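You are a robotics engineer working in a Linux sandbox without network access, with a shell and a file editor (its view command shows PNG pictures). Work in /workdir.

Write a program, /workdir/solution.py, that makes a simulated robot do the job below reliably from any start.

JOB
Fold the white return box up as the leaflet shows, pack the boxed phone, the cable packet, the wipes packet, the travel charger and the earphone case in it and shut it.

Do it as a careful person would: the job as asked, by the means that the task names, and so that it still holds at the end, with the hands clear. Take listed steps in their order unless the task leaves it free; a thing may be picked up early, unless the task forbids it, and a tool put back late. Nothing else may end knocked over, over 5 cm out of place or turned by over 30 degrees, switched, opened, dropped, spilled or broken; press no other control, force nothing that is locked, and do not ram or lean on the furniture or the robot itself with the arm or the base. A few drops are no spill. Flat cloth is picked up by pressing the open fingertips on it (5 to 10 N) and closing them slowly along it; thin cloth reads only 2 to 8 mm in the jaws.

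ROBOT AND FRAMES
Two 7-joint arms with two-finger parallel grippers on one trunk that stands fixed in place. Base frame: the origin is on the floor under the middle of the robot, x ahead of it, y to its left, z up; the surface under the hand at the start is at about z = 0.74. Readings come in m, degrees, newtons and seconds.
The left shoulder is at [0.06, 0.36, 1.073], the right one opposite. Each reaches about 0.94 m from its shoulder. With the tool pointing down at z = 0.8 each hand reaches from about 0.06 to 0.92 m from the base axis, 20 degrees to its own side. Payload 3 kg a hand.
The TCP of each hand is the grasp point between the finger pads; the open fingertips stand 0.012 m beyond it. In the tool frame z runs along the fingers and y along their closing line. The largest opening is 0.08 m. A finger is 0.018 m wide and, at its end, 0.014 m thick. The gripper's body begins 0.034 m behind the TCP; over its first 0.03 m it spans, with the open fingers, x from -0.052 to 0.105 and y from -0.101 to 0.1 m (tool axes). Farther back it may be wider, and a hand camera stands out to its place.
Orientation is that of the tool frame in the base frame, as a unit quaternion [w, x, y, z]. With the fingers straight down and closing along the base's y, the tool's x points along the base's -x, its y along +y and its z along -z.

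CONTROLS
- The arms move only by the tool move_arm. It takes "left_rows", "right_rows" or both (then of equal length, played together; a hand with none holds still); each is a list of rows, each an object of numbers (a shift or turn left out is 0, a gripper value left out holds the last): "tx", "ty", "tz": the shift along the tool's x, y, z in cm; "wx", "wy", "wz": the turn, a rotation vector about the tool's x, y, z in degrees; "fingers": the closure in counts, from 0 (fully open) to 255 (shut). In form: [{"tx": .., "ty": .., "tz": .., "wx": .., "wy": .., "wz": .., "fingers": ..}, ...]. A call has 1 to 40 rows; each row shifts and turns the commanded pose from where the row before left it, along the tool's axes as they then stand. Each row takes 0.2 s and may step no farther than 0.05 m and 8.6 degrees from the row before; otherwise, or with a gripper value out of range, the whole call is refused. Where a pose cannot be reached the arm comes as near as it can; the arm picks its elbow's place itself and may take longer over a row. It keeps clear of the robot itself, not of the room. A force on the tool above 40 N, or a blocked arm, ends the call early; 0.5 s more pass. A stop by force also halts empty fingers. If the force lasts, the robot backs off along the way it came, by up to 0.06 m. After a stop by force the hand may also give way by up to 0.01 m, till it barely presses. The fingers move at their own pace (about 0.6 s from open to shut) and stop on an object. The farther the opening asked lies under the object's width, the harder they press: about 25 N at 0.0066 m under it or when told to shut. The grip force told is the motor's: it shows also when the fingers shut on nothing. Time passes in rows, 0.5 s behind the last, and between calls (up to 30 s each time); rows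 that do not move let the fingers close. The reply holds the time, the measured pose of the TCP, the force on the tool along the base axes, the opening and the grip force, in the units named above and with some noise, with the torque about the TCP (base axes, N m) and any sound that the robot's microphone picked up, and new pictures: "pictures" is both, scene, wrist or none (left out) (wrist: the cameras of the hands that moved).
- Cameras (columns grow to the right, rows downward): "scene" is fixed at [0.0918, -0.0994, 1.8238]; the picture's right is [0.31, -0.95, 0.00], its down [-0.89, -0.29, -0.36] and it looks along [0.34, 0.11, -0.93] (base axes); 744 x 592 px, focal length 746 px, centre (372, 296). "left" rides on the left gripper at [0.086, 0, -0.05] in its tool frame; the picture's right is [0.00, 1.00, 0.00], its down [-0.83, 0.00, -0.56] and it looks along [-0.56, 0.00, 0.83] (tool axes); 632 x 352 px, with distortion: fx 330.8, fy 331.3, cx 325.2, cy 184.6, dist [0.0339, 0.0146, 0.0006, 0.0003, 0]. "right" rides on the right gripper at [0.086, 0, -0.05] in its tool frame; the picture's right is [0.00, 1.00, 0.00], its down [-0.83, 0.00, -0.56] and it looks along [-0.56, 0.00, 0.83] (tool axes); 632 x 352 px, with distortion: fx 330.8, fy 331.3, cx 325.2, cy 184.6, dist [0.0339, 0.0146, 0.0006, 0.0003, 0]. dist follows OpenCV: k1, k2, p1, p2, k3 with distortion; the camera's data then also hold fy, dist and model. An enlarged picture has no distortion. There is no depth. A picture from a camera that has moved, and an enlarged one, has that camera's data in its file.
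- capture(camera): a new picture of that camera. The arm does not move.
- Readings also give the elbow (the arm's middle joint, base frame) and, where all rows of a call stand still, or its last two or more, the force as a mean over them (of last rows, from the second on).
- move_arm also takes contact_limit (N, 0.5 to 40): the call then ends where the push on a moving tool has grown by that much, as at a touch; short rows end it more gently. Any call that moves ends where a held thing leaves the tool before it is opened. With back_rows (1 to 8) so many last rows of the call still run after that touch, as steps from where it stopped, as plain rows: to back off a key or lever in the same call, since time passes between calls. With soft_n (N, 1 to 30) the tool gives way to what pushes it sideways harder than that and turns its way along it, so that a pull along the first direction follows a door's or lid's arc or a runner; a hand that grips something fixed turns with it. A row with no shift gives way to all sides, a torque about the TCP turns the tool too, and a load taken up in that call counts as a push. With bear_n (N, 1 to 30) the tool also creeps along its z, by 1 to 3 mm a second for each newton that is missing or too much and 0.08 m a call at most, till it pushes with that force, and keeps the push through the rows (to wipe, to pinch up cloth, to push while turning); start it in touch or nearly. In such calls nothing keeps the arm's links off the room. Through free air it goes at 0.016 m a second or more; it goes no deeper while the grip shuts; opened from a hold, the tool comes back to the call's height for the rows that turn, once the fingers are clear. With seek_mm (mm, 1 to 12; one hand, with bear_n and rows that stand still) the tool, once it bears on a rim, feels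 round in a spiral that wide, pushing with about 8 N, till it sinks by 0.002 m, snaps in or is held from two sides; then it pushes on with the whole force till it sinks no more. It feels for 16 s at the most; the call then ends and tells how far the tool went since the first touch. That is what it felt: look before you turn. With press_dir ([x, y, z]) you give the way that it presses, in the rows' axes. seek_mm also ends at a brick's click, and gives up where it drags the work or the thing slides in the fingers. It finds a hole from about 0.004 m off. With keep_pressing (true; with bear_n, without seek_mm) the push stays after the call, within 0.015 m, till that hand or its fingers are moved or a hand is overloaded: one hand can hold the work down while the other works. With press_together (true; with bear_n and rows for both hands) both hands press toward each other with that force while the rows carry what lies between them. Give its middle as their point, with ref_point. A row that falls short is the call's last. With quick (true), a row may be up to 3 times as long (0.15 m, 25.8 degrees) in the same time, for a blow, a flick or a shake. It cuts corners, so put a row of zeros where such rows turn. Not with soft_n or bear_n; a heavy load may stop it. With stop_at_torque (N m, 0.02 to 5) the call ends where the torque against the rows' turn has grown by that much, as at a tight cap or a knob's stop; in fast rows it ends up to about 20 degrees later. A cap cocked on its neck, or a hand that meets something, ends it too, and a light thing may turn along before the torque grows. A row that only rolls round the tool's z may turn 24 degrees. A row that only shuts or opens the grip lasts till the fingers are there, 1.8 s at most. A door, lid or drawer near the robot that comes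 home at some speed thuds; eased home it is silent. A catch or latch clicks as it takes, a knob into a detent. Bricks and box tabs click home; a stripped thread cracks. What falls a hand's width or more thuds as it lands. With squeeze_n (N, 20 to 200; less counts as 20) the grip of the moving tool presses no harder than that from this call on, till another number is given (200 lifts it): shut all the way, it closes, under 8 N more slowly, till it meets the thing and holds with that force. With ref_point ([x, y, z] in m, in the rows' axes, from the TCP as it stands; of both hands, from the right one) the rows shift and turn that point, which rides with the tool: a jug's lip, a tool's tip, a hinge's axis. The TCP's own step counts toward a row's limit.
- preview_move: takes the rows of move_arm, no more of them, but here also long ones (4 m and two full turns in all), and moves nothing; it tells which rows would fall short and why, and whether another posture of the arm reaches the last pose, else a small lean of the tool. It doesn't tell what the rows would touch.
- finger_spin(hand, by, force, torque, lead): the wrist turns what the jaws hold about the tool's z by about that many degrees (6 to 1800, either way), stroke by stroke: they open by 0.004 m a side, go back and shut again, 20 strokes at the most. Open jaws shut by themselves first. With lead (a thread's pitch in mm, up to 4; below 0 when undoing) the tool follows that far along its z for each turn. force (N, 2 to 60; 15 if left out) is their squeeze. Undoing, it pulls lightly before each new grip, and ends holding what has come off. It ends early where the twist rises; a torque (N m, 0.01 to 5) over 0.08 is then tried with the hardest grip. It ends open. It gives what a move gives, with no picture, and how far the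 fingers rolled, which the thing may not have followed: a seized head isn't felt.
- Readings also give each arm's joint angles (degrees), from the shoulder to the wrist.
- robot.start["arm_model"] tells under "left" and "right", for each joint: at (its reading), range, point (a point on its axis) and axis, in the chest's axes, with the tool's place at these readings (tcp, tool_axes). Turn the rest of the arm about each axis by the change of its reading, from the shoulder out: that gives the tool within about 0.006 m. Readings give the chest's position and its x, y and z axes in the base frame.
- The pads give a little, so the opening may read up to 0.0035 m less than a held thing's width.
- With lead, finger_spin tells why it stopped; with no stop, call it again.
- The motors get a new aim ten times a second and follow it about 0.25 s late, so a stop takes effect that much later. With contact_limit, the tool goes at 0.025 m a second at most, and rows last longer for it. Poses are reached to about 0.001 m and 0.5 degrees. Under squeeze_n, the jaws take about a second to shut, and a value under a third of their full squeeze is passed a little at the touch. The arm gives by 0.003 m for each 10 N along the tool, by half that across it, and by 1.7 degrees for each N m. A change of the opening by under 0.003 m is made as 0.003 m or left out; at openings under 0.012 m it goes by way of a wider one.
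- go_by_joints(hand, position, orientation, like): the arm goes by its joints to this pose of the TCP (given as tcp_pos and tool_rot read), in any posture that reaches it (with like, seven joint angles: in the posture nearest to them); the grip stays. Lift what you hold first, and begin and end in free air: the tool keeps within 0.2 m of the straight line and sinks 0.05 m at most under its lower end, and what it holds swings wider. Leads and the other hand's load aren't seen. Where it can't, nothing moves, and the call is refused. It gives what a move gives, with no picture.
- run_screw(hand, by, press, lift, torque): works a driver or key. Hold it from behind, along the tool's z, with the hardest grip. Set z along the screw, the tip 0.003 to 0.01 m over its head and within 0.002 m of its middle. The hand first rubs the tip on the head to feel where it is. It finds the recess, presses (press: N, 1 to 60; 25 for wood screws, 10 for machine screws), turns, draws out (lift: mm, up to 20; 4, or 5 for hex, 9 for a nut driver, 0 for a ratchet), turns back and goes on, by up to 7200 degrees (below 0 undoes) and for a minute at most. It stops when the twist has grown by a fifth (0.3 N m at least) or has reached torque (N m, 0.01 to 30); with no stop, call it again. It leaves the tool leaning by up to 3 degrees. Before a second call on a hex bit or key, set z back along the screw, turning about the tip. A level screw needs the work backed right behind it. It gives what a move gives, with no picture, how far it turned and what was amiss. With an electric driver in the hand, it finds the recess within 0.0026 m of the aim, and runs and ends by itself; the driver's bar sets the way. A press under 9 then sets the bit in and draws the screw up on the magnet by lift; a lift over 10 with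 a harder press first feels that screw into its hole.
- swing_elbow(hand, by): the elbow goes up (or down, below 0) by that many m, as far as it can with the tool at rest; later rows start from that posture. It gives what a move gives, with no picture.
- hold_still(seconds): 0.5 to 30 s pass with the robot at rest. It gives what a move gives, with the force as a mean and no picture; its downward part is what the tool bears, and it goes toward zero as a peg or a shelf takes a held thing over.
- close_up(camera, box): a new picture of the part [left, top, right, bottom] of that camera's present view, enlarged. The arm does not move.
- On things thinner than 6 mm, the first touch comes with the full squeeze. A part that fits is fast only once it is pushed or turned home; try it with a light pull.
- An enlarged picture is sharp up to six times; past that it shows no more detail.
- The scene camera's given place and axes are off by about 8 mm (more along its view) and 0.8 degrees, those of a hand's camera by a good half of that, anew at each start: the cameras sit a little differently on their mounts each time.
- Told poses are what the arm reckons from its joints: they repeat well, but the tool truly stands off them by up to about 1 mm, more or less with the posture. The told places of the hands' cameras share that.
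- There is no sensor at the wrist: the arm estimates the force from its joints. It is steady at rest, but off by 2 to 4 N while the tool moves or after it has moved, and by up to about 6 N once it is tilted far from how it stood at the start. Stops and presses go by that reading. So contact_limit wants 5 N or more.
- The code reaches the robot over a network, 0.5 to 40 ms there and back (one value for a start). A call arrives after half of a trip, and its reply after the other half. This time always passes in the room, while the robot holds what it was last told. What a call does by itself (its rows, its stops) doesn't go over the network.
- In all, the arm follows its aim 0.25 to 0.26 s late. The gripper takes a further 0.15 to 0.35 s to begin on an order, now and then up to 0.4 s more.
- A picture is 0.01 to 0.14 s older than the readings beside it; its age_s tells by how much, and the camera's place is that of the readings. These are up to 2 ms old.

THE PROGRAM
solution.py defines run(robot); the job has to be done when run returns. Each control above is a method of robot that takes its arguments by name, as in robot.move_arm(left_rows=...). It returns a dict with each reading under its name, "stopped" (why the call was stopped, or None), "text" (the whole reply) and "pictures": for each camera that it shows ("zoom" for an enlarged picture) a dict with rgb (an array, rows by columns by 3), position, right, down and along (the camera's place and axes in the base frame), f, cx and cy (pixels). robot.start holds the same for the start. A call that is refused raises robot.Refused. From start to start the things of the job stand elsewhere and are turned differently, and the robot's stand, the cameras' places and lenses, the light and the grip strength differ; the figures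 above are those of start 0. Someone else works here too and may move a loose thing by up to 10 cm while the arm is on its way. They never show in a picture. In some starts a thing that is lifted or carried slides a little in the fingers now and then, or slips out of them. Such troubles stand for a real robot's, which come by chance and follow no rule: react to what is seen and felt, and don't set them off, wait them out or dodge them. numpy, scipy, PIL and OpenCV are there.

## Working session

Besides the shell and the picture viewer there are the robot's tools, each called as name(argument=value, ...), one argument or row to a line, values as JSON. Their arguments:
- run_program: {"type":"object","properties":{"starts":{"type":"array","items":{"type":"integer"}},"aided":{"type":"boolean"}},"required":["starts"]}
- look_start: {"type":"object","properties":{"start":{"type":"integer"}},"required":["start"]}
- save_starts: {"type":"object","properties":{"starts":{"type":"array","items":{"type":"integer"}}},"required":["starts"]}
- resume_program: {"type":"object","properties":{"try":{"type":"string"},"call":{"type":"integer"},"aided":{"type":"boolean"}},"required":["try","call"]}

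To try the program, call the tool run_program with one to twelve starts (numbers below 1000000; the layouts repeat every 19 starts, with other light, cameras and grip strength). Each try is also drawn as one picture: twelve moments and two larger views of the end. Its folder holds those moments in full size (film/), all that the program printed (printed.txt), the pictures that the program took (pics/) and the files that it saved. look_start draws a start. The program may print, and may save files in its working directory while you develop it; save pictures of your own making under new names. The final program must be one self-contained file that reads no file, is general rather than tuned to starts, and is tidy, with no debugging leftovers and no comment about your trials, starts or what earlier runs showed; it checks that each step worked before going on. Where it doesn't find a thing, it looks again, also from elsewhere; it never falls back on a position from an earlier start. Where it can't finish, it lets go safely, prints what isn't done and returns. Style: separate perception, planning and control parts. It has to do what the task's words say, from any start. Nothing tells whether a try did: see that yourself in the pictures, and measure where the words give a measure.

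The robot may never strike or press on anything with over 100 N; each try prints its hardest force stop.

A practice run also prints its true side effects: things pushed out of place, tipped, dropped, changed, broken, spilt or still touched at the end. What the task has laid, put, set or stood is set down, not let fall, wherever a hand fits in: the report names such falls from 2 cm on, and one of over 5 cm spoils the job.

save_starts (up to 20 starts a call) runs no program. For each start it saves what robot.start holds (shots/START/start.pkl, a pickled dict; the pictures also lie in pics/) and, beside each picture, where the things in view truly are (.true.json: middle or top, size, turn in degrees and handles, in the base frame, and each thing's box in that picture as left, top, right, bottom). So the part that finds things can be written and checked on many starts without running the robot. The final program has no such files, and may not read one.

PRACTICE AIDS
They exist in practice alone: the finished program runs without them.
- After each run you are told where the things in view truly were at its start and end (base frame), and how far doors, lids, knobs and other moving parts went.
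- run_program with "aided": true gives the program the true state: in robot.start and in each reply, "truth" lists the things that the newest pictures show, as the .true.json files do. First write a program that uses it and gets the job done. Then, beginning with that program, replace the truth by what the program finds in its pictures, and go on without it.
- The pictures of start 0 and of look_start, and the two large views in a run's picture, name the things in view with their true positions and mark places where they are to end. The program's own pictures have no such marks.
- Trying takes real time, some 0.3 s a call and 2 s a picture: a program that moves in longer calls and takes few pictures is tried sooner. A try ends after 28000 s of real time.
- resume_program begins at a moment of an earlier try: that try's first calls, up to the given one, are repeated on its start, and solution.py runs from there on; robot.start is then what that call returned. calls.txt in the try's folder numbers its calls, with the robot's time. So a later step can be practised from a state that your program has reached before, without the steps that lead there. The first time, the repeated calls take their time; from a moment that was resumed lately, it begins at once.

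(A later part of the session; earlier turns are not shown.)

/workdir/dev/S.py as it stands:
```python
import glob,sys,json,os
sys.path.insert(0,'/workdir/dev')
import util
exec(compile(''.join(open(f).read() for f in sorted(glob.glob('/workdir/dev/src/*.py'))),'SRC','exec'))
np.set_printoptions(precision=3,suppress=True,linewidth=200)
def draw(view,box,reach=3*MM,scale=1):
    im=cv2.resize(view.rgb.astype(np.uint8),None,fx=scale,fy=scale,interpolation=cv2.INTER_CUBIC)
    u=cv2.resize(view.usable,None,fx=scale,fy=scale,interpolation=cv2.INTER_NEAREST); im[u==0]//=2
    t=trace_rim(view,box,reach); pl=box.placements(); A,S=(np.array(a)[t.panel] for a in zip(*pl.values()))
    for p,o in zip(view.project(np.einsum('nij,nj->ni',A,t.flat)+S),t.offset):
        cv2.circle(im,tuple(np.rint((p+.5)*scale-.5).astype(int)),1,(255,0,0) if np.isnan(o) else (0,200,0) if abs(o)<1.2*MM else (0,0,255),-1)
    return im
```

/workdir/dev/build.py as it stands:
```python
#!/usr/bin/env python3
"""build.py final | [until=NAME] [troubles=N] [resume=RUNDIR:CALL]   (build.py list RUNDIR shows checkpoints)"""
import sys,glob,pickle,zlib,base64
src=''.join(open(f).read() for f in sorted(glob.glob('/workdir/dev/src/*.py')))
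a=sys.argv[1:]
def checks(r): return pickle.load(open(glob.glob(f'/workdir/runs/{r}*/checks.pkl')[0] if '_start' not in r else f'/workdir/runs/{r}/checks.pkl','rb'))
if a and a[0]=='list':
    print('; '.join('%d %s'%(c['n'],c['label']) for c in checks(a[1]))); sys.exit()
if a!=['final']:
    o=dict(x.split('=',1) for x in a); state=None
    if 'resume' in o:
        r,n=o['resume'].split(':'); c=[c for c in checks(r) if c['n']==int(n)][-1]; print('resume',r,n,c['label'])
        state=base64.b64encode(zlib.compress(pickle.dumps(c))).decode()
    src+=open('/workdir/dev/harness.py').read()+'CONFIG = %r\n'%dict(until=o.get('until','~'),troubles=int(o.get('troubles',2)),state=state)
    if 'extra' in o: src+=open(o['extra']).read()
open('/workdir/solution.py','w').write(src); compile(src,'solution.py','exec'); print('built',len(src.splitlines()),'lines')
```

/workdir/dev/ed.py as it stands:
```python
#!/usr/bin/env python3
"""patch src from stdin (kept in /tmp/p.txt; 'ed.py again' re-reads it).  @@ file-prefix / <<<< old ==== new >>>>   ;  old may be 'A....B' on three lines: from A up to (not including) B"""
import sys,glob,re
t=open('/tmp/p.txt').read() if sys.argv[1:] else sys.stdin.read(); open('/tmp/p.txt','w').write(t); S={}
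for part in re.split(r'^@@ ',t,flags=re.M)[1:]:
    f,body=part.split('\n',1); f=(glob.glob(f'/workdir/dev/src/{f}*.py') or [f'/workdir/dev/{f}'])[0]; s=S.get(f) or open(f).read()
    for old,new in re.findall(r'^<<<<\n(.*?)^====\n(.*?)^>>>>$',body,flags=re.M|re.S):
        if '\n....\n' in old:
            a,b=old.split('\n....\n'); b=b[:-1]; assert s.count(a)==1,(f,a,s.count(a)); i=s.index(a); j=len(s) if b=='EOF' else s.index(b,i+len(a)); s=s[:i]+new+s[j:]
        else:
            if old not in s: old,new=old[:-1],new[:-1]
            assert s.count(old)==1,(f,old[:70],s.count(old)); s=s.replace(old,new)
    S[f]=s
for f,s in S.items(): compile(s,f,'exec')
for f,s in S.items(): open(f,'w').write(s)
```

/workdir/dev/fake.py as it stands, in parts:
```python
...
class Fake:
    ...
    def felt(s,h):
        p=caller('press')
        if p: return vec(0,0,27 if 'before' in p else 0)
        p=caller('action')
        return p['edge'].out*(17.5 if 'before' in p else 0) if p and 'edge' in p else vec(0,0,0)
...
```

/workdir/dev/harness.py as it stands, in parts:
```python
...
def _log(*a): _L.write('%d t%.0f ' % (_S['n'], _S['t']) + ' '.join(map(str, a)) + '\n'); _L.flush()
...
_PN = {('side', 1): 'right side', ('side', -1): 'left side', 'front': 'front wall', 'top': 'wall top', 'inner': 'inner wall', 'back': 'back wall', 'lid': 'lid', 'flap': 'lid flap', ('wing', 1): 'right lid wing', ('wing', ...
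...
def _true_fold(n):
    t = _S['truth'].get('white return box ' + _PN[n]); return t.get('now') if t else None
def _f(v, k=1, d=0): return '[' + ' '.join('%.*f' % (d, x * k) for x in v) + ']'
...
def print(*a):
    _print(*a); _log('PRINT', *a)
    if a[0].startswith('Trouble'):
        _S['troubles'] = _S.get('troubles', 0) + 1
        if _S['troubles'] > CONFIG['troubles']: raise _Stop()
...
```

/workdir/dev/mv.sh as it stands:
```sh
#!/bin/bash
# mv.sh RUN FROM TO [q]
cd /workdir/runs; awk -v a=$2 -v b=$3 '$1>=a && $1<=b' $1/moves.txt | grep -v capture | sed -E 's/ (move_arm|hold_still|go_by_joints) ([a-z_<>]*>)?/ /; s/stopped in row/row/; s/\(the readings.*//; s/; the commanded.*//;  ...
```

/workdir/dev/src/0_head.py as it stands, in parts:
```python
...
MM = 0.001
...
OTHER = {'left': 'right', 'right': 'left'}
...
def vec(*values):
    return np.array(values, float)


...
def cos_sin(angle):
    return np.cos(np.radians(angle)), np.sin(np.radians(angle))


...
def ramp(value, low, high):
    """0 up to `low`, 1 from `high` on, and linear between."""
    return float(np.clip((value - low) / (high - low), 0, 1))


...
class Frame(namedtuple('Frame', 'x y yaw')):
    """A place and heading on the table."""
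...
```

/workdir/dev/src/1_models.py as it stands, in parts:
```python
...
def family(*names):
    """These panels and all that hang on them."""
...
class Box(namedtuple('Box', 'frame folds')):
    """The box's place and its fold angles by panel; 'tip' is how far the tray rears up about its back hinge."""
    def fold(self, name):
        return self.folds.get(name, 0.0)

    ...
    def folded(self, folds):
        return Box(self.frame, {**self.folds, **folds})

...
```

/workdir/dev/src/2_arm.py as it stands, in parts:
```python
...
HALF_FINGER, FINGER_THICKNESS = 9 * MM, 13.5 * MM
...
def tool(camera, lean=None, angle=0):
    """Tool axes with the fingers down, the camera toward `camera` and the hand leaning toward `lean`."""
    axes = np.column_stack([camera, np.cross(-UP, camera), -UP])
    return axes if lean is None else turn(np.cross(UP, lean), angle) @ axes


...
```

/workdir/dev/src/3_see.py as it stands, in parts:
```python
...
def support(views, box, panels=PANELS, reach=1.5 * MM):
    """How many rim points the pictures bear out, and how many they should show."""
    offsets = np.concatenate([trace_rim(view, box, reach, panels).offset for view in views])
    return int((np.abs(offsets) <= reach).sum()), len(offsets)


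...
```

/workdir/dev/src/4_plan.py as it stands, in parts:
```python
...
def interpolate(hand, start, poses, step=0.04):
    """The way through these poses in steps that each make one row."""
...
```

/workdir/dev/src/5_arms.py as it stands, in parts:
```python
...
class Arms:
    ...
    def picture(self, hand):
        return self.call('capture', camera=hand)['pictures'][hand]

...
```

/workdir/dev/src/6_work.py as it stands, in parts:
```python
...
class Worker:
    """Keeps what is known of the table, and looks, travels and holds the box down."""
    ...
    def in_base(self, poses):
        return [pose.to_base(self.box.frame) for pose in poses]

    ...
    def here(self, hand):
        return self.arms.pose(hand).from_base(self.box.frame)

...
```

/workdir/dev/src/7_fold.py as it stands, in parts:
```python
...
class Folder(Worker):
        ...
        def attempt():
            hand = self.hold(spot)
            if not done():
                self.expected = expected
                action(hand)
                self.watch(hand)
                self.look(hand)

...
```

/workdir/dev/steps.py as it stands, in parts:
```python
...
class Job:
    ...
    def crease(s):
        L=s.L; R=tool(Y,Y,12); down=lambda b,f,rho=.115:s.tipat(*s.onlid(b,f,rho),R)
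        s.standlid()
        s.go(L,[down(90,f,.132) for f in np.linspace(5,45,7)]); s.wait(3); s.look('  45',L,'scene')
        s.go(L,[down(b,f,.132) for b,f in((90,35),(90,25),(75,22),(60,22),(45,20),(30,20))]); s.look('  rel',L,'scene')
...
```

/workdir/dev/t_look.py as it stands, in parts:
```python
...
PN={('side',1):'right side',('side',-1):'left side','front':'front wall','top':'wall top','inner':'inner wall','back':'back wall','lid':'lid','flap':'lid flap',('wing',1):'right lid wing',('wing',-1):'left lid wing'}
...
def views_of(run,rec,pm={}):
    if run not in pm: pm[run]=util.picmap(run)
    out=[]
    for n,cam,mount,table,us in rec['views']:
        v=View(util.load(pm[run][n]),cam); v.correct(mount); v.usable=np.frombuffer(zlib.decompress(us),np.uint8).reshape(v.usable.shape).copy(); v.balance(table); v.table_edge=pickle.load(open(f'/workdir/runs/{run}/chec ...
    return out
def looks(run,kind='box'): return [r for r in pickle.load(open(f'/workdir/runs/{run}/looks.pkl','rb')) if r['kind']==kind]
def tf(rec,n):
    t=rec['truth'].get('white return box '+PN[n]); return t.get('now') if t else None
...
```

```bash
cd /workdir; cat runs/067_start14/log.txt; cat runs/067_start14/moves.txt | grep -v capture | cut -c1-260; dev/mv.sh 065_start14 205 216; ls runs/067_start14/pics | head -50
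```

```text
211 t255 == fold the front ears in
214 t259 rows 17
217 t260 row 2 [134.1 -135.5 30.0] w20 [133.2 -135.3 30.2] w20 [-0 1 -1] H [3 1 24] [(90.0, 0), (-3.7, 0)]
220 t261 row 4 [119.8 -133.5 29.0] w33 [119.0 -132.7 28.9] w32 [-0 1 -0] H [3 1 24] [(90.0, 3), (16.7, 0)]
223 t262 row 6 [110.9 -123.1 27.5] w49 [110.4 -122.7 27.4] w49 [1 -0 0] H [3 1 24] [(93.5, 0), (41.8, 0)]
226 t263 row 8 [102.6 -106.5 28.0] w54 [102.2 -106.2 27.4] w54 [-0 1 1] H [3 1 24] [(92.2, 0), (68.7, 0)]
229 t264 row 10 [95.6 -92.4 30.4] w54 [95.5 -92.6 30.6] w54 [-1 0 -0] H [3 1 24] [(91.6, 0), (86.8, 0)]
232 t265 row 12 [88.9 -83.1 31.8] w54 [90.2 -86.2 31.4] w54 [4 -10 1] H [2 1 24] [(92.6, 0), (94.0, 0)]
233 t266 ! fold_ears stopped in row 2 (right hand): the force on the tool passed its limit at 40 N (the readings are from after the stop); the commanded pose is now the measured one 
235 t266 row 14 [89.0 -69.8 32.4] w54 [86.6 -82.5 32.0] w54 [-1 -1 -0] H [1 0 -0] [(91.3, 0), (86.9, 0)]
238 t268 row 16 [91.2 -55.6 32.4] w54 [92.9 -56.7 32.2] w54 [-1 -1 0] H [2 1 1] [(88.5, 0), (123.4, 0)]
241 t269 Traceback (most recent call last):
  File "solution.py", line 2381, in run
    try: _run(_Proxy(robot))
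         ~~~~^^^^^^^^^^^^^^^
  File "solution.py", line 2254, in run
    steps[0][1]()
    ~~~~~~~~~~~^^
  File "solution.py", line 2373, in go
    _S['step'] = i; _check('STEP ' + name); _log('==', name); step()
                                                              ~~~~^^
  File "solution.py", line 2233, in <lambda>
    ('fold the front ears in', lambda: self.fold_ears(-1, ON_LID)),
                                       ~~~~~~~~~~~~~~^^^^^^^^^^^^
  File "solution.py", line 1778, in fold_ears
    self.fold_until(name, 80, spot, action, {name: 90})
    ~~~~~~~~~~~~~~~^^^^^^^^^^^^^^^^^^^^^^^^^^^^^^^^^^^^
  File "solution.py", line 1712, in fold_until
    self.insist('folding the %s' % (name if isinstance(name, str) else name[0]), attempt, done, 5)
    ~~~~~~~~~~~^^^^^^^^^^^^^^^^^^^^^^^^^^^^^^^^^^^^^^^^^^^^^^^^^^^^^^^^^^^^^^^^^^^^^^^^^^^^^^^^^^^
  File "solution.py", line 2319, in <lambda>
    new = lambda *a, **k: fn(real, *a, **k)
                          ~~^^^^^^^^^^^^^^^
  File "solution.py", line 2356, in _
    return real(s, what, act, *a, **k)
  File "solution.py", line 1488, in insist
    action()
    ~~~~~~^^
  File "solution.py", line 2355, in act
    _check(what); action()
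                  ~~~~~~^^
  File "solution.py", line 1705, in attempt
    action(hand)
    ~~~~~~^^^^^^
  File "solution.py", line 1770, in action
    self.go(hand, way_in[2:], step=0.01)
    ~~~~~~~^^^^^^^^^^^^^^^^^^^^^^^^^^^^^
  File "solution.py", line 2394, in go
    _log('row', i + 2, _f(rows[i + 1].from_base(self.box.frame).position, 1000, 1), 'w%.0f' % (rows[i + 1].opening * 1000), _f(self.here(hand).position, 1000, 1), 'w%.0f' % (self.here(hand).opening * 1000), _f(self.felt(hand)), 'H', _f(self.felt(OTHER[hand])), [(_true_fold(n), _S['n'] - _S['truth']['white return box ' + _PN[n]]['n']) for n in (('side', 1), ('ear', 1, -1))])
                          ~~~~^^^^^^^
IndexError: list index out of range

241 t269 end cpu 1 side+ 88 side- 86 front 0 top 1 inner 0 back -0 lid 0 flap 0 wing+ 1 wing- 0 ear++ -19 ear+- 131 ear-+ -11 ear-- -11
212 t256.2 move_arm fold_ears>approach>travel>swing l [0.4 -129.9 159.8] F[-0 1 0] w19.6 q[-2 4 27 144 -3 33 -64] | H[3 1 24] T[0.1 -0.1 0.0]  
213 t257.9 go_by_joints fold_ears>approach>travel>swing l [151.0 -133.5 109.4] F[-1 0 0] w19.6 q[4 -7 33 167 -38 21 -20] | H[3 1 24] T[0.0 -0.1 0.1]  
214 t259.0 move_arm fold_ears l [150.2 -133.7 29.8] F[-1 1 -0] w19.6 q[1 17 28 157 -82 24 16] | H[3 1 24] T[0.0 -0.0 0.1]  
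215 t259.9 move_arm fold_ears l [133.2 -135.3 30.2] F[-0 1 -1] w19.6 q[0 18 28 155 -81 24 13] | H[3 1 24] T[0.0 -0.1 0.1]  
218 t261.4 move_arm fold_ears l [119.0 -132.7 28.9] F[-0 1 -0] w32.5 q[-2 19 25 153 -87 18 16] | H[3 1 24] T[0.0 -0.1 0.1]  
221 t262.3 move_arm fold_ears l [110.4 -122.7 27.4] F[1 -0 0] w49.2 q[-3 22 24 150 -97 12 23] | H[3 1 24] T[0.0 -0.0 0.1]  
224 t263.3 move_arm fold_ears l [102.2 -106.2 27.4] F[-0 1 1] w54.3 q[-3 23 25 149 -85 13 13] | H[3 1 24] T[0.0 -0.1 0.1]  
227 t264.2 move_arm fold_ears l [95.5 -92.6 30.6] F[-1 0 -0] w54.3 q[-8 24 32 149 -66 15 -5] | H[3 1 24] T[0.1 -0.0 0.1]  
230 t265.2 move_arm fold_ears l [90.2 -86.2 31.4] F[4 -10 1] w53.8 q[-11 26 36 147 -58 18 -12] | H[2 1 24] T[0.0 -0.1 0.1]  
233 t266.3 move_arm fold_ears l [86.6 -82.5 32.0] F[-1 -1 -0] w54.3 q[-11 27 37 146 -55 20 -14] | H[1 0 -0] T[-0.1 0.2 -0.1] stopped in row 2 (right hand): the force on the tool passed its limit at 40 N (the readings are from after the stop); the commanded pos
236 t268.0 move_arm fold_ears l [92.9 -56.7 32.2] F[-1 -1 0] w54.3 q[-8 28 38 145 -55 21 -12] | H[2 1 1] T[-0.1 0.2 -0.1]  
239 t268.7 move_arm fold_ears l [93.8 -50.4 32.4] F[0 -1 -0] w54.3 q[-8 28 38 144 -54 21 -12] | H[2 -0 1] T[-0.1 0.2 -0.1]  
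205 t240.3 bend l [119.2 20.6 22.1] F[0 0 0] w80.0 | H[3 0 25] T[0.0 -0.0 0.1]
206 t244.0 bend l [26.9 21.0 37.6] F[15 -4 24] w80.2 | H[2 1 23] T[0.0 -0.1 0.1]
207 t250.5 wait l [23.6 20.9 33.2] F[6 -0 10] w80.0 | r [-1.2 159.9 16.8] F[2 1 24] w79.8
208 t252.2 bend l [93.4 20.0 85.5] F[-1 0 -2] w80.0 | H[2 1 23] T[0.0 -0.1 0.1]
209 t253.2 rise l [93.4 19.7 109.2] F[-2 0 -2] w80.0 | H[2 0 23] T[0.0 -0.1 0.0]
210 t254.6 swing l [0.3 -130.4 160.4] F[-1 2 0] w80.0 | H[3 1 24] T[0.0 -0.1 0.1]
212 t256.2 swing l [0.2 -129.6 159.8] F[-1 1 0] w19.6 | H[3 1 24] T[0.0 -0.1 0.1]
213 t257.9 swing l [151.1 -133.5 109.5] F[-0 0 1] w19.6 | H[2 1 24] T[0.0 -0.1 -0.0]
214 t259.9 fold_ears l [150.5 -133.3 30.6] F[-1 0 -1] w19.6 | H[2 0 23] T[0.0 -0.1 0.1]
215 t263.2 fold_ears l [87.2 -83.0 32.6] F[-1 2 0] w54.3 | H[1 1 0] T[-0.3 0.2 -0.1] row 15 (right hand):  40 N
216 t264.1 let_go l [87.3 -84.3 33.0] F[-1 1 1] w66.3
246_left.json
246_left.png
251_left.json
251_left.png
252_scene.json
252_scene.png
254_left.json
254_left.png
255_scene.json
255_scene.png
257_left.json
257_left.png
258_scene.json
258_scene.png
260_left.json
260_left.png
261_scene.json
261_scene.png
263_left.json
263_left.png
264_scene.json
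264_scene.png
266_left.json
266_left.png
267_scene.json
267_scene.png
269_left.json
269_left.png
270_scene.json
270_scene.png
272_left.json
272_left.png
273_scene.json
273_scene.png
275_left.json
275_left.png
276_scene.json
276_scene.png
```

```bash
cd /workdir; python3 - <<'E'
from PIL import Image
ims=[Image.open(f'runs/067_start14/pics/{n}_left.png') for n in (260,263,266,269)]
w,h=ims[0].size
S=Image.new('RGB',(2*w,2*h))
for i,im in enumerate(ims): S.paste(im,((i%2)*w,(i//2)*h))
S.save('pics/s.png')
E
sed -n 1,36p dev/src/1_models.py
```

```text
# ======================================================================================
# Models: the box and the things to pack
# ======================================================================================

BOARD = 3 * MM
Panel = namedtuple('Panel', 'parent hinge out outline')


def blank_panels():
    """The panels of the flat blank. Each folds up about a hinge that lies across its `out`."""
    def panel(parent, hinge, out, outline):
        return Panel(parent, vec(*hinge, 1.5) * MM, out, np.array(outline, float) * MM)

    def strip(parent, y0, y1, w0, w1):
        return panel(parent, (0, y0), Y * np.sign(y1 - y0), [(-w0, y0), (w0, y0), (w1, y1), (-w1, y1)])

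    panels = {'floor': strip(None, -81.5, 81.5, 101.5, 101.5),
              'front': strip('floor', -81.5, -134.5, 103.5, 103.5),
              'top': strip('front', -134.5, -141, 99.5, 99.5),
              'inner': strip('top', -141, -192.5, 99, 96),
              'back': strip('floor', 81.5, 134.5, 102, 102),
              'lid': strip('back', 134.5, 288, 98, 98),
              'flap': strip('lid', 288, 332.5, 92.5, 80.5)}
    side = np.array([(101.5, -79), (154.5, -79), (154.5, 79), (101.5, 79)])
    ear = np.array([(105.5, 78), (153, 78), (153, 118), (143, 138), (105.5, 138)])
    wing = np.array([(97, 141), (106, 142.5), (114, 148), (122, 155.5), (132, 170.5), (142.5, 189),
                     (142.5, 263.5), (97, 281)])
    for k in (1, -1):
        panels['side', k] = panel('floor', (k * 101.5, 0), k * X, side * (k, 1))
        panels['wing', k] = panel('lid', (k * 97, 0), k * X, wing * (k, 1))
        for end in (1, -1):
            panels['ear', k, end] = panel(('side', k), (0, end * 78), end * Y, ear * (k, end))
    return panels
```

View /workdir/pics/s.png

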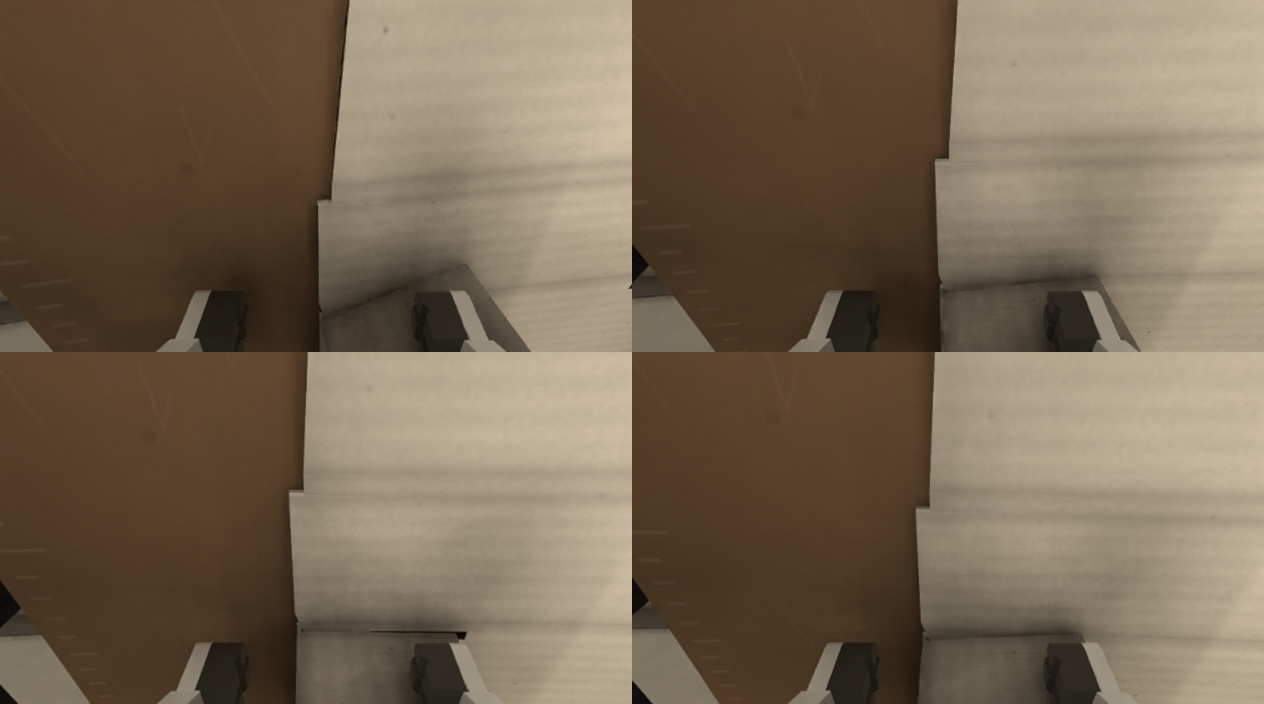

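```bash
cd /workdir/dev; cat t_look.py; sed -n '/^def panel_depths/,/^def scan_folds/p' src/3_see.py; sed -n '/^class View/,/^def ground_grid/p' src/3_see.py; sed -n '/^class Eyes/,$p' src/3_see.py
```

```text
#!/usr/bin/env python3
"""t_look.py RUN... : replay the box looks of old runs with the present code"""
import pickle,zlib,time,sys
from S import *
PN={('side',1):'right side',('side',-1):'left side','front':'front wall','top':'wall top','inner':'inner wall','back':'back wall','lid':'lid','flap':'lid flap',('wing',1):'right lid wing',('wing',-1):'left lid wing'}
for k,a in((1,'right'),(-1,'left')):
    for e,b in((1,'back'),(-1,'front')): PN['ear',k,e]=a+' '+b+' ear'
short=lambda n:n if isinstance(n,str) else n[0]+''.join('+' if k>0 else '-' for k in n[1:])
def views_of(run,rec,pm={}):
    if run not in pm: pm[run]=util.picmap(run)
    out=[]
    for n,cam,mount,table,us in rec['views']:
        v=View(util.load(pm[run][n]),cam); v.correct(mount); v.usable=np.frombuffer(zlib.decompress(us),np.uint8).reshape(v.usable.shape).copy(); v.balance(table); v.table_edge=pickle.load(open(f'/workdir/runs/{run}/checks.pkl','rb'))[-1]['room'][0]; out.append(v)
    return out
def looks(run,kind='box'): return [r for r in pickle.load(open(f'/workdir/runs/{run}/looks.pkl','rb')) if r['kind']==kind]
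def tf(rec,n):
    t=rec['truth'].get('white return box '+PN[n]); return t.get('now') if t else None
def err(rec,b):
    t=rec['truth']['white return box']; c=b.placements()['floor']; c=c[0]@vec(0,0,.0015)+c[1]
    return np.append(((c-t['centre'])@b.frame.axes)[:2]*1000,wrap(b.frame.yaw-t['yaw']))
def guess_old(rec):
    folds=dict(rec['box'][1]); spans={}
    for n in PN:
        t=tf(rec,n)
        if n in rec['ranges']:
            e=folds.get(n,0); old={'side':0,'wing':0,'ear':-15}.get(n[0],0) if n not in('back','lid') else e
            spans[n]=(min(old,e)-10,max(old,e)+12)
        elif t is not None and n in folds and not folds.get('tip') and rec['n']-rec['truth']['white return box '+PN[n]]['n']<1: folds[n]=t+np.random.uniform(-2,2)
        elif n[0]=='ear' and folds.get(n,0)>60: folds[n]=90
    t=rec['truth']['white return box']; fr=Frame(*rec['box'][0])
    if not folds.get('tip'): fr=Frame(*(np.array(t['centre'][:2])+np.random.normal(0,.0007,2)+float(os.environ.get('OFF',0))*MM*np.random.choice([-1,1],2)),t['yaw']+np.random.normal(0,.3))
    return Box(fr,folds),spans
if __name__=='__main__':
  for run in sys.argv[1:]:
    E=[]; np.random.seed(0)
    for rec in looks(run):
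        b0,spans=guess_old(rec) if not isinstance(rec['ranges'],dict) else (Box(Frame(*rec['box'][0]),rec['box'][1]),rec['ranges'])
        t0=time.time(); b=locate_box(views_of(run,rec),b0,spans)
        if not b: print(run,rec['n'],'NOT FOUND',[short(n) for n in spans]); continue
        e=err(rec,b); E.append(e); bad=[(short(n),round(b.fold(n)),tf(rec,n)) for n in spans if tf(rec,n) is not None and abs(b.fold(n)-tf(rec,n))>4]
        if bad or np.abs(e[:2]).max()>2.2 or abs(e[2])>1 or time.time()-t0>5: print(run,rec['n'],e.round(1),*bad,'%.0fs'%(time.time()-t0))
    print(run,len(E),'rms',np.sqrt(np.mean(np.square(E),0)).round(2))
def panel_depths(placed, origin, targets):
    """For rays from a point through targets: how far beyond its target each meets each panel (inf: not at all)."""
    rays = targets - origin
    lengths = np.linalg.norm(rays, axis=1)
    depths = np.full((len(targets), len(PANELS)), np.inf)
    for i, (name, (axes, shift)) in enumerate(placed.items()):
        start, ways = (origin - shift) @ axes, rays @ axes
        share = (BOARD / 2 - start[2]) / np.where(np.abs(ways[:, 2]) < 1e-9, 1e-9, ways[:, 2])
        hit = (outside(start + ways * share[:, None], PANELS[name].outline) < 0.3 * MM) & (share > 0)
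        depths[hit, i] = ((share - 1) * lengths)[hit]
    return depths


def visible_rim(eye, box, panels=PANELS):
    """The points of the box's rim that should show board on one side and brown on the other, seen from `eye`."""
    placed = box.placements()
    parts = []
    for i, name in enumerate(PANELS):
        axes, shift = placed[name]
        points, normals, hinges = RIMS[name]
        sight = (eye - shift) @ axes - points
        sight /= np.linalg.norm(sight, axis=1)[:, None]
        flat = points + UP * np.sign(sight[:, 2:]) * BOARD / 2
        cut = np.array([h is None for h in hinges])
        bent = np.array([h is not None and abs(box.fold(h)) > 30 for h in hinges])
        keep = (np.abs(sight[:, 2]) > 0.2) & (cut | bent) & (name in panels)
        shows_cut = cut & ((sight * normals).sum(1) > 0.4)
        parts.append([a[keep] for a in (np.full(len(flat), i), flat, flat @ axes.T + shift, normals @ axes.T,
                                        np.cross(UP, normals) @ axes.T, shows_cut)])
    panel, flat, place, outward, along, shows_cut = (np.concatenate(a) for a in zip(*parts))
    rows = np.arange(len(panel))
    inner, outer = (panel_depths(placed, eye, place + outward * d) for d in (-2.5 * MM, 4 * MM))
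    inner[rows, panel] = outer[rows, panel] = np.inf
    on_table = np.isinf(outer).all(1)
    keep = (inner.min(1) > 0) & (on_table | (shows_cut & (outer.min(1) > 3 * MM)))
    return Rim(*(a[keep] for a in (panel, flat, place, outward, along, on_table)))


def trace_rim(view, box, reach, panels=PANELS):
    """Look for the rim within `reach` of where it should be; `offset` is how far out it lies (nan: not found)."""
    rim = visible_rim(view.position, box, panels)
    pixel = view.project(rim.place)
    seen = view.at(view.usable, pixel) > 0
    rim, pixel = Rim(*(a[seen] for a in rim)), pixel[seen]
    if not seen.any():
        return Trace(view, rim.panel, rim.flat, pixel, pixel, np.zeros(0))
    along, outward = (view.project(rim.place + way * MM) - pixel for way in (rim.along, rim.outward))
    normal = along[:, ::-1] * (1, -1) / np.linalg.norm(along, axis=1)[:, None]
    normal *= np.sign((normal * outward).sum(1))[:, None]
    scale = view.focal[0] / ((rim.place - view.position) @ view.axes[:, 2])
    half = int(np.clip(reach * scale.max(), 2, 40)) + 6
    steps = np.arange(-half, half + 1)
    line = pixel[:, None] + normal[:, None] * steps[:, None]
    board, brown, usable = (view.at(image, line) > 0 for image in (view.board, view.brown, view.usable))

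    def shifted(a, by):
        return np.roll(a, -by, 1)

    light, over_floor = view.at(view.colour[..., 2], line), view.ground(pixel)[:, :1] < view.table_edge + 4 * MM
    brown |= over_floor & rim.on_table[:, None] & (np.abs(light - shifted(light, -3)) > 0.15)
    change = ~shifted(brown, -1) & brown & shifted(board, -3) & shifted(board, -4) & shifted(usable, -4)
    change &= shifted(usable, 2) & (shifted(brown, 1) | ~rim.on_table[:, None])
    change &= (np.abs(steps) <= half - 5) & (np.abs(steps - 0.5) <= reach * scale[:, None] + 1.5)
    at = np.where(change, np.abs(steps - 0.5), 1e9).argmin(1).clip(5, 2 * half - 5)
    colours = view.between(view.rgb, line)[np.arange(len(at))[:, None], at[:, None] + np.arange(-4, 2)]
    contrast = colours[:, 0] - colours[:, -1]
    share = ((colours - colours[:, -1:]) * contrast[:, None]).sum(2) / ((contrast ** 2).sum(1)[:, None] + 1)
    found = np.where(change.any(1), steps[at] - 4.5 + share.clip(0, 1).sum(1), np.nan)
    return Trace(view, rim.panel, rim.flat, pixel + normal * found[:, None], normal, found / scale)


def rim_errors(trace, placed):
    """How far, in pixels, the model's rim lies from the one that was found."""
    found = ~np.isnan(trace.offset)
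    axes, shifts = (np.array(a)[trace.panel[found]] for a in zip(*placed.values()))
    pixel = trace.view.project(np.einsum('nij,nj->ni', axes, trace.flat[found]) + shifts)
    return ((pixel - trace.pixel[found]) * trace.normal[found]).sum(1)


def fit_box(views, box, reaches, folds=(), panels=PANELS, mounts=None, anchor=None):
    """Refine the box's frame and the named folds; with `mounts`, also how the cameras sit (changed in place).

    The frame stays at `anchor` in the ways in which the pictures do not speak against it.
    """
    def tempered(error, soft):
        return np.sign(error) * soft * np.sqrt(np.log1p((error / soft) ** 2))

    cameras = list(mounts or ())
    spread = np.concatenate([[0.02, 0.02, 5], [2.5] * len(folds), [0.005, 0.005, 0.005, 0.6, 0.6, 0.6] * len(cameras)])
    start = np.concatenate([box.frame, [box.fold(name) for name in folds], np.zeros(6 * len(cameras))])
    now = np.concatenate([np.zeros(3 + len(folds))] + [mounts[camera] for camera in cameras]) / spread

    def apply(change):
        values = start + change * spread
        for camera, mount in zip(cameras, values[3 + len(folds):].reshape(-1, 6)):
            mounts[camera] = mount
            for view in views:
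                if view.camera == camera:
                    view.correct(mount)
        return Box(Frame(*values[:3]), {**box.folds, **dict(zip(folds, values[3:]))})

    for reach in reaches:
        traces = [trace_rim(view, apply(now), reach, panels) for view in views]
        soft = max(0.6, reach / (3 * MM))

        def errors(change):
            placed = apply(change).placements()
            error = np.concatenate([rim_errors(trace, placed) for trace in traces])
            drift = np.subtract((start + change * spread)[:3], anchor) / (0.6 * MM, 0.6 * MM, 0.2) if anchor else []
            return np.concatenate([tempered(error, soft), change, tempered(np.array(drift), 2.5)])

        now = least_squares(errors, now, max_nfev=12, xtol=1e-4, ftol=1e-4).x
    return apply(now)


def support(views, box, panels=PANELS, reach=1.5 * MM):
    """How many rim points the pictures bear out, and how many they should show."""
    offsets = np.concatenate([trace_rim(view, box, reach, panels).offset for view in views])
    return int((np.abs(offsets) <= reach).sum()), len(offsets)


def scan_folds(views, box, spans, panels):
class View:
    """A picture with its camera, put right by what is known of how that camera sits on its mount."""

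    def __init__(self, picture, camera, opening=None):
        self.camera = camera
        self.rgb = picture['rgb'].astype(np.float32)
        self.told = np.array(picture['position']), np.column_stack([picture[k] for k in ('right', 'down', 'along')])
        self.focal = vec(picture['f'], picture.get('fy', picture['f']))
        self.centre = vec(picture['cx'], picture['cy']) - 0.5
        self.dist = np.array(picture.get('dist', np.zeros(5)), float)
        self.correct(np.zeros(6))
        self.usable = np.zeros(self.rgb.shape[:2], np.uint8)
        self.usable[2:-2, 2:-2] = 1
        if opening is not None:
            self.hide_fingers(opening)
        log = np.log(cv2.GaussianBlur(self.rgb, (0, 0), 0.7) + 4)
        red, green, blue = np.moveaxis(log, -1, 0)
        self.colour = np.dstack([red - blue, green - (red + blue) / 2, log.mean(-1)])
        self.tint = self.board = self.brown = None
        self.table_edge = -np.inf

    def correct(self, mount):
        """Apply a shift (m) and a turn (degrees), both in the camera's own axes."""
        position, axes = self.told
        self.position, self.axes = position + axes @ mount[:3], axes @ from_rotvec(mount[3:])

    def balance(self, table_colour):
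        """Sort the pixels into board and brown (the table and the board's cut edges)."""
        self.tint = self.colour - table_colour.astype(np.float32)
        warmth, green = self.tint[..., 0], np.abs(self.tint[..., 1])
        self.board = (np.abs(warmth - BOARD_WARMTH) < 0.21) & (green < 0.12) & (self.tint[..., 2] > -0.45)
        self.brown = (warmth > -0.23) & (warmth < 0.55) & (green < 0.16)

    def hide_fingers(self, opening):
        for k in (1, -1):
            corners = [(x, k * (opening / 2 + y), z) for x in (-0.014, 0.016)
                       for y, z in ((-0.004, 0.016), (0.018, 0.016), (-0.004, -0.015), (0.03, -0.015))]
            in_camera = (np.array(corners) - CAMERA_ON_TOOL[0]) @ CAMERA_ON_TOOL[1]
            self.hide(self.project(in_camera @ self.told[1].T + self.told[0]))

    def hide_arm(self, posture, pose):
        """Mark the pixels that the other arm may cover."""
        centres = np.concatenate([posture.balls(), pose.tip_corners(), pose.tip_corners() - 0.02 * pose.axes[:, 2]])
        for centre, radius in zip(centres, np.append(BALL_RADII + 0.01, [0.018] * 8)):
            if (centre - self.position) @ self.axes[:, 2] > radius + 0.005:
                self.hide(self.project(centre + radius * BALL))

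    def hide_box(self, box, point):
        """Mark the pixels of the panels that stand between the camera and a point."""
        for name, (axes, shift) in box.placements().items():
            if ((self.position - shift) @ axes[:, 2]) * ((point - shift) @ axes[:, 2]) < 0:
                corners = np.array([(*corner, z) for corner in PANELS[name].outline for z in (0, BOARD)])
                self.hide(self.project(corners @ axes.T + shift))

    def hide(self, pixels):
        cv2.fillConvexPoly(self.usable, cv2.convexHull(np.clip(pixels, -3000, 3000).astype(np.int32)), 0)

    def pinhole(self, points):
        local = (points - self.position) @ self.axes
        return local[..., :2] / np.maximum(local[..., 2:], 0.005) * self.focal + self.centre

    def project(self, points):
        x, y = np.moveaxis(np.clip((self.pinhole(points) - self.centre) / self.focal, -3, 3), -1, 0)
        k1, k2, p1, p2, _ = self.dist
        r2 = x * x + y * y
        gain = 1 + r2 * (k1 + k2 * r2)
        return np.stack([x * gain + 2 * p1 * x * y + p2 * (r2 + 2 * x * x),
                         y * gain + 2 * p2 * x * y + p1 * (r2 + 2 * y * y)], -1) * self.focal + self.centre

    def ground(self, pixels, height=0.0):
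        """Where the rays through pixels meet the plane at this height over the table."""
        flat = (np.asarray(pixels, float).reshape(-1, 1, 2) - self.centre) / self.focal
        flat = cv2.undistortPoints(flat, np.eye(3), self.dist).reshape(-1, 2)
        rays = np.column_stack([flat, np.ones(len(flat))]) @ self.axes.T
        return self.position + rays * ((TABLE_Z + height - self.position[2]) / np.minimum(rays[:, 2], -0.02))[:, None]

    def at(self, image, pixels):
        """An image's nearest values at pixels; those of its border beyond it."""
        rows, columns = image.shape[:2]
        u, v = np.moveaxis(np.rint(pixels).astype(np.int32), -1, 0)
        return image[np.clip(v, 0, rows - 1), np.clip(u, 0, columns - 1)]

    def between(self, image, pixels):
        """An image's values at a two-dimensional array of pixels, interpolated."""
        return cv2.remap(image, pixels.astype(np.float32), None, cv2.INTER_LINEAR, borderMode=cv2.BORDER_REPLICATE)


BALL = np.array([unit(v) for v in itertools.product((-1, 0, 1), repeat=3) if any(v)])


def ground_grid(x0, x1, y0, y1, step):
class Eyes:
    """The two hand cameras, with what has been learnt of their mounts and their colours."""

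    def __init__(self, arms):
        self.arms = arms
        self.mounts = {hand: np.zeros(6) for hand in HANDS}
        self.table, self.table_edge = {}, -np.inf

    def view(self, hand):
        view = View(self.arms.picture(hand), hand, self.arms.pose(hand).opening)
        view.correct(self.mounts[hand])
        view.table_edge = self.table_edge
        view.hide_arm(self.arms.posture(OTHER[hand]), self.arms.pose(OTHER[hand]))
        if hand in self.table:
            view.balance(self.table[hand])
        return view

    def learn_colours(self, views):
        for hand in HANDS:
            self.table[hand] = table_colour([view for view in views if view.camera == hand])
        for view in views:
            view.balance(self.table[view.camera])

    def find_blank(self, views):
        """The flat blank, wherever it lies on the table, or None. The cameras' mounts are fitted along."""
        box = search_box(views, Box(Frame(0.55, 0, 0), {}), np.arange(0.3, 0.9, 0.008), np.arange(-0.4, 0.35, 0.008),
                         np.arange(0, 360, 3.0))
        box = fit_box(views, box, (12 * MM, 5 * MM, 2 * MM), mounts=self.mounts)
        found, due = support(views, box, reach=3 * MM)
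        return box if found > max(100, 0.4 * due) else None

    def calibrate(self, views, box):
        """Fit the cameras' mounts to views of the flat blank from several sides; None if they do not agree."""
        box = fit_box(views, box, (12 * MM, 5 * MM, 2 * MM, 1.5 * MM), mounts=self.mounts)
        shares = [np.divide(*np.add(support([view], box, reach=3 * MM), 10)) for view in views]
        return box if min(shares) > 0.35 else None
```

```bash
cd /workdir/dev; python3 ed.py <<'END'
@@ 4
<<<<
    def contact(angle):
....
        axes = tool(end * Y, k * X, 11 * (1 - ramp(angle, 60, 100)))
====
    def contact(angle, arm):
        c, s = cos_sin(angle)
        return wall - arm * s + 1.5 * MM * c, 0.078 + arm * c + 1.5 * MM * s + HALF_FINGER

    def push(angle):
        """The finger slides toward the hinge, which lifts the ear's foot over the board and its crease."""
        back = FINGER_THICKNESS * (angle < 90)
        x, y = contact(angle, 0.038 - 0.008 * ramp(angle, 20, 115) + back)
>>>>
<<<<
        point = vec(k * (x + FINGER_THICKNESS * (1 - ramp(angle, 80, 100))), end * y, height)
====
        point = vec(k * (x + back), end * y, height)
>>>>
<<<<
    x, y = contact(top)
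====
    x, y = contact(top, 0.044)
>>>>
END
cat > /tmp/x.py <<'E'
_go = Worker.go
def go(self, hand, poses, **k):
    import sys
    L = sys._getframe(1).f_locals
    if 'pinch' in L and k.get('step'):
        rows = interpolate(hand, self.arms.aims[hand], self.in_base(poses), 0.01); _log('rows', len(rows))
        for i in range(0, len(rows), 2):
            self.arms.attempt({hand: rows[i:i + 2]}); self.arms.picture(hand)
            _log('row', i + 2, _f(self.here(hand).position, 1000, 1), 'w%.0f' % (self.here(hand).opening * 1000), _f(self.felt(hand)), 'H', _f(self.felt(OTHER[hand])), [(_true_fold(n), _S['n'] - _S['truth']['white return box ' + _PN[n]]['n']) for n in (('side', L['name'][1]), L['name'])])
        return
    return _go(self, hand, poses, **k)
Worker.go = go
E
python3 build.py resume=065_start14:211 troubles=0 until="fold the front ears" extra=/tmp/x.py; sed -n '/^def ear_paths/,/^def front_paths/p' src/4_plan.py
```

```text
resume 065_start14 211 folding the ear
built 2398 lines
def ear_paths(k, end, start, cramped, top=153):
    """Fold an ear in with the inner finger while the outer one backs the side wall: way in, last pose, way out.

    Close to the robot, where the arm is `cramped`, the hand leans over the box at first.
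    """
    opening, height, wall = 0.054, 0.02, 0.1025

    def contact(angle, arm):
        c, s = cos_sin(angle)
        return wall - arm * s + 1.5 * MM * c, 0.078 + arm * c + 1.5 * MM * s + HALF_FINGER

    def push(angle):
        """The finger slides toward the hinge, which lifts the ear's foot over the board and its crease."""
        back = FINGER_THICKNESS * (angle < 90)
        x, y = contact(angle, 0.038 - 0.008 * ramp(angle, 20, 115) + back)
        axes = tool(end * Y, k * X, 11 * (1 - ramp(angle, 60, 100)))
        axes = turn(end * X, 12 * cramped * (1 - ramp(angle, 0, 40))) @ axes
        point = vec(k * (x + back), end * y, height)
        width = opening - 0.034 * (1 - ramp(angle, 0, 50))
        return touching(point, axes, (0, -np.sign(axes[0, 1] * k) * width / 2), width)

    x, y = contact(top, 0.044)
    last = Pose(vec(k * (x + wall + MM) / 2, end * y, height + TIP), tool(end * Y), opening)
    first = push(start).shifted(k * X * 0.008)
    way_in = [first.at_height(0.085), first] + [push(angle) for angle in np.linspace(start + 10, 115, 11)] + [last]
    way_out = [push(angle) for angle in np.linspace(115, 70, 4)] + [Pose(push(70).position + UP * 0.06, last.axes)]
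    return way_in, last.opened(wall + MM - x), way_out


def front_paths(near):
```

resume_program(
  try="065_start14",
  call=211,
  aided=true,
)

```text
start 14: the program ran to its end; ended at 316 s after 58 calls; force stops 0; side effects: rb box lid is still touched; picture: runs/068_start14/film.png
truly, at the start (base frame, m): white return box middle [0.55, -0.051, 0.741], turned 170.0 degrees; boxed phone middle [0.409, 0.349, 0.748], turned 2.0 degrees; white return box inside top [0.549, -0.053, 0.743], turned 170.0 degrees; cable packet middle [0.583, 0.284, 0.75], turned -122.0 degrees; wipes packet middle [0.39, -0.413, 0.749], turned -21.0 degrees; travel charger middle [0.553, -0.462, 0.751], turned -19.0 degrees; white return box lid flap middle [0.496, -0.356, 0.741], turned to 0.0 degrees (shut 90.0, open 0.0); white return box lid middle [0.513, -0.259, 0.741], turned to 0.0 degrees (shut 90.0, open 0.0); white return box left lid wing middle [0.628, -0.283, 0.741], turned to 0.0 degrees (shut 90.0, open 0.0); white return box right lid wing middle [0.397, -0.242, 0.741], turned to 0.0 degrees (shut 90.0, open 0.0); white return box inner wall middle [0.579, 0.113, 0.741], turned to -0.0 degrees (shut 90.0, open 0.0); white return box wall top middle [0.574, 0.085, 0.741], turned to -0.0 degrees (shut 90.0, open 0.0); white return box front wall middle [0.569, 0.055, 0.741], turned to -0.0 degrees (shut 90.0, open 0.0); white return box back wall middle [0.531, -0.158, 0.741], turned to -0.0 degrees (shut 90.0, open 0.0); white return box left front ear middle [0.695, 0.032, 0.741], turned to -0.0 degrees (shut 90.0, open 0.0); white return box left back ear middle [0.657, -0.18, 0.741], turned to 0.0 degrees (shut 90.0, open 0.0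)
truly, at the end (base frame, m): white return box middle [0.482, 0.033, 0.742], turned 179.0 degrees; boxed phone middle [0.409, 0.349, 0.748], turned 2.0 degrees; white return box inside top [0.482, 0.031, 0.743], turned 179.0 degrees; cable packet middle [0.664, 0.266, 0.75], turned -121.0 degrees; wipes packet middle [0.39, -0.413, 0.749], turned -21.0 degrees; white return box lid middle [0.478, -0.178, 0.741], turned to 0.1 degrees (shut 90.0, open 0.0); white return box back wall middle [0.48, -0.075, 0.741], turned to -0.1 degrees (shut 90.0, open 0.0); white return box left back ear middle [0.59, -0.076, 0.767], turned to -10.6 degrees (shut 90.0, open 0.0); white return box right back ear middle [0.367, -0.07, 0.767], turned to -19.4 degrees (shut 90.0, open 0.0); white return box left lid wing middle [0.595, -0.184, 0.742], turned to 0.2 degrees (shut 90.0, open 0.0); white return box right lid wing middle [0.36, -0.179, 0.742], turned to 0.3 degrees (shut 90.0, open 0.0); white return box lid flap middle [0.476, -0.277, 0.741], turned to 0.0 degrees (shut 90.0, open 0.0); white return box right front ear middle [0.41, 0.112, 0.77], turned to 92.3 degrees (shut 90.0, open 0.0); white return box left front ear middle [0.559, 0.109, 0.771], turned to 90.8 degrees (shut 90.0, open 0.0); white return box wall top middle [0.486, 0.171, 0.742], turned to 0.2 degrees (shut 90.0, open 0.0); white return box front wall middle [0.485, 0.141, 0.742], turned to -0.0 degrees (shut 90.0, open 0.0)
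truly, parts that move: white return box lid flap turns from 90 (shut) to 0 (open) degrees: 0 at the start, 0 to 0 on the way, 0 at the end; white return box lid turns from 90 (shut) to 0 (open) degrees: 0 at the start, 0 to 0.1 on the way, 0.1 at the end; white return box left lid wing turns from 90 (shut) to 0 (open) degrees: 0 at the start, 0 to 0.2 on the way, 0.2 at the end; white return box right lid wing turns from 90 (shut) to 0 (open) degrees: 0 at the start, 0 to 0.3 on the way, 0.3 at the end; white return box inner wall turns from 90 (shut) to 0 (open) degrees: -0 at the start, -0 to 0.1 on the way, 0.1 at the end; white return box wall top turns from 90 (shut) to 0 (open) degrees: -0 at the start, -0 to 0.2 on the way, 0.2 at the end; white return box front wall turns from 90 (shut) to 0 (open) degrees: -0 at the start, -0.3 to -0 on the way, -0 at the end; white return box back wall turns from 90 (shut) to 0 (open) degrees: -0 at the start, -0.1 to -0 on the way, -0.1 at the end
```

```bash
cd /workdir; cat runs/068_start14/log.txt | cut -c1-150
cat > dev/t_scan.py <<'E'
#!/usr/bin/env python3
"""for each recorded look with one-fold spans: score profile; shows where the present rule errs or is near erring"""
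from t_look import *
import multiprocessing as mp
def work(run):
    out=[]
    for rec in looks(run):
        sp=rec['ranges']
        if not isinstance(sp,dict) or not sp: continue
        b0=Box(Frame(*rec['box'][0]),rec['box'][1]); views=views_of(run,rec)
        base=Box(Frame(*rec['found'][0]),rec['found'][1]) if rec['found'] else None
        if not base: continue
        for n in sp:
            if n in('back','lid','front','inner'): continue
            t=tf(rec,n); age=rec['n']-rec['truth']['white return box '+PN[n]]['n'] if t is not None else 99
            ang=np.arange(-30,125,2.); panels=family(n)
            prof=np.array([support(views,base.folded({n:a}),panels,2.5*MM) for a in ang])
            out.append(dict(run=run,n=rec['n'],name=n,span=sp[n],exp=b0.fold(n),got=base.fold(n),true=t,age=age,ang=ang,prof=prof))
    return out
if __name__=='__main__':
    with mp.Pool(8) as p: R=sum(p.map(work,sys.argv[1:]),[])
    pickle.dump(R,open('/tmp/scan.pkl','wb')); print(len(R))
E
cd dev; nproc; time python3 t_scan.py $(cd ../runs; ls -d 054_* 065_*)
```

```text
211 t255 == fold the front ears in
214 t260 rows 17
216 t261 row 2 [133.9 -136.4 30.5] w20 [-0 1 -1] H [3 1 24] [(89.2, 0), (-4.1, 0)]
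218 t262 row 4 [119.2 -135.4 29.2] w32 [1 -0 -0] H [3 1 24] [(93.7, 0), (16.3, 0)]
220 t263 row 6 [110.2 -124.4 27.4] w49 [-0 0 0] H [3 1 24] [(92.7, 0), (41.1, 0)]
222 t264 row 8 [103.4 -111.5 27.7] w54 [-1 -0 0] H [3 0 24] [(92.0, 0), (61.8, 0)]
224 t265 row 10 [100.5 -102.4 29.2] w54 [1 -1 0] H [3 1 24] [(90.9, 0), (74.6, 0)]
226 t266 row 12 [98.2 -87.8 31.7] w54 [-0 -1 0] H [3 1 25] [(91.5, 0), (93.2, 0)]
228 t267 row 14 [101.4 -75.6 32.3] w54 [-2 -0 1] H [3 0 24] [(90.0, 0), (117.4, 0)]
230 t268 row 16 [95.6 -56.8 32.7] w54 [-1 0 0] H [3 0 24] [(88.1, 0), (134.7, 0)]
232 t269 row 18 [92.6 -47.9 32.1] w54 [-1 1 -0] H [3 1 25] [(87.5, 0), (139.1, 0)]
240 t288 look fold_ears moved 0 err[-0.4 1.0] 0.0 ear-- -15/-11 ear-+ -15/-11 ear++ -15/-19 *ear+- 92/92 cpu 0
243 t292 rows 17
245 t293 row 2 [-134.6 -138.3 30.6] w20 [-4 1 -1] H [2 1 24] [(86.4, 0), (-2.2, 0)]
247 t294 row 4 [-119.1 -135.7 29.2] w33 [-2 1 -2] H [2 1 24] [(90.4, 0), (19.5, 0)]
249 t296 row 6 [-109.9 -124.0 28.1] w49 [-2 1 -0] H [3 1 24] [(93.0, 0), (42.4, 0)]
251 t297 row 8 [-103.2 -111.6 28.0] w54 [-1 2 1] H [2 1 24] [(92.0, 0), (61.6, 0)]
253 t298 row 10 [-99.5 -102.3 28.8] w54 [-1 -0 -1] H [2 0 24] [(92.0, 0), (74.5, 0)]
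255 t299 row 12 [-97.9 -88.5 32.1] w54 [1 1 -1] H [2 0 23] [(91.6, 0), (92.1, 0)]
257 t300 row 14 [-101.5 -75.2 33.1] w54 [0 -0 1] H [2 1 24] [(88.7, 0), (116.0, 0)]
259 t301 row 16 [-95.4 -56.9 33.1] w54 [1 1 1] H [2 1 24] [(86.2, 0), (133.1, 0)]
261 t302 row 18 [-91.7 -48.2 33.1] w54 [-0 1 0] H [2 0 24] [(84.9, 0), (137.0, 0)]
269 t316 look fold_ears moved 1 err[-0.5 0.4] 0.1 *ear-- 91/91 ear-+ -15/-11 ear++ -15/-19 cpu 0
269 t316 end cpu 2 side+ 86 side- 84 front -0 top 0 inner 0 back -0 lid 0 flap 0 wing+ 0 wing- 0 ear++ -19 ear+- 92 ear-+ -11 ear-- 91
2
305
real	1m2.077s
user	2m0.746s
sys	0m1.101s
```

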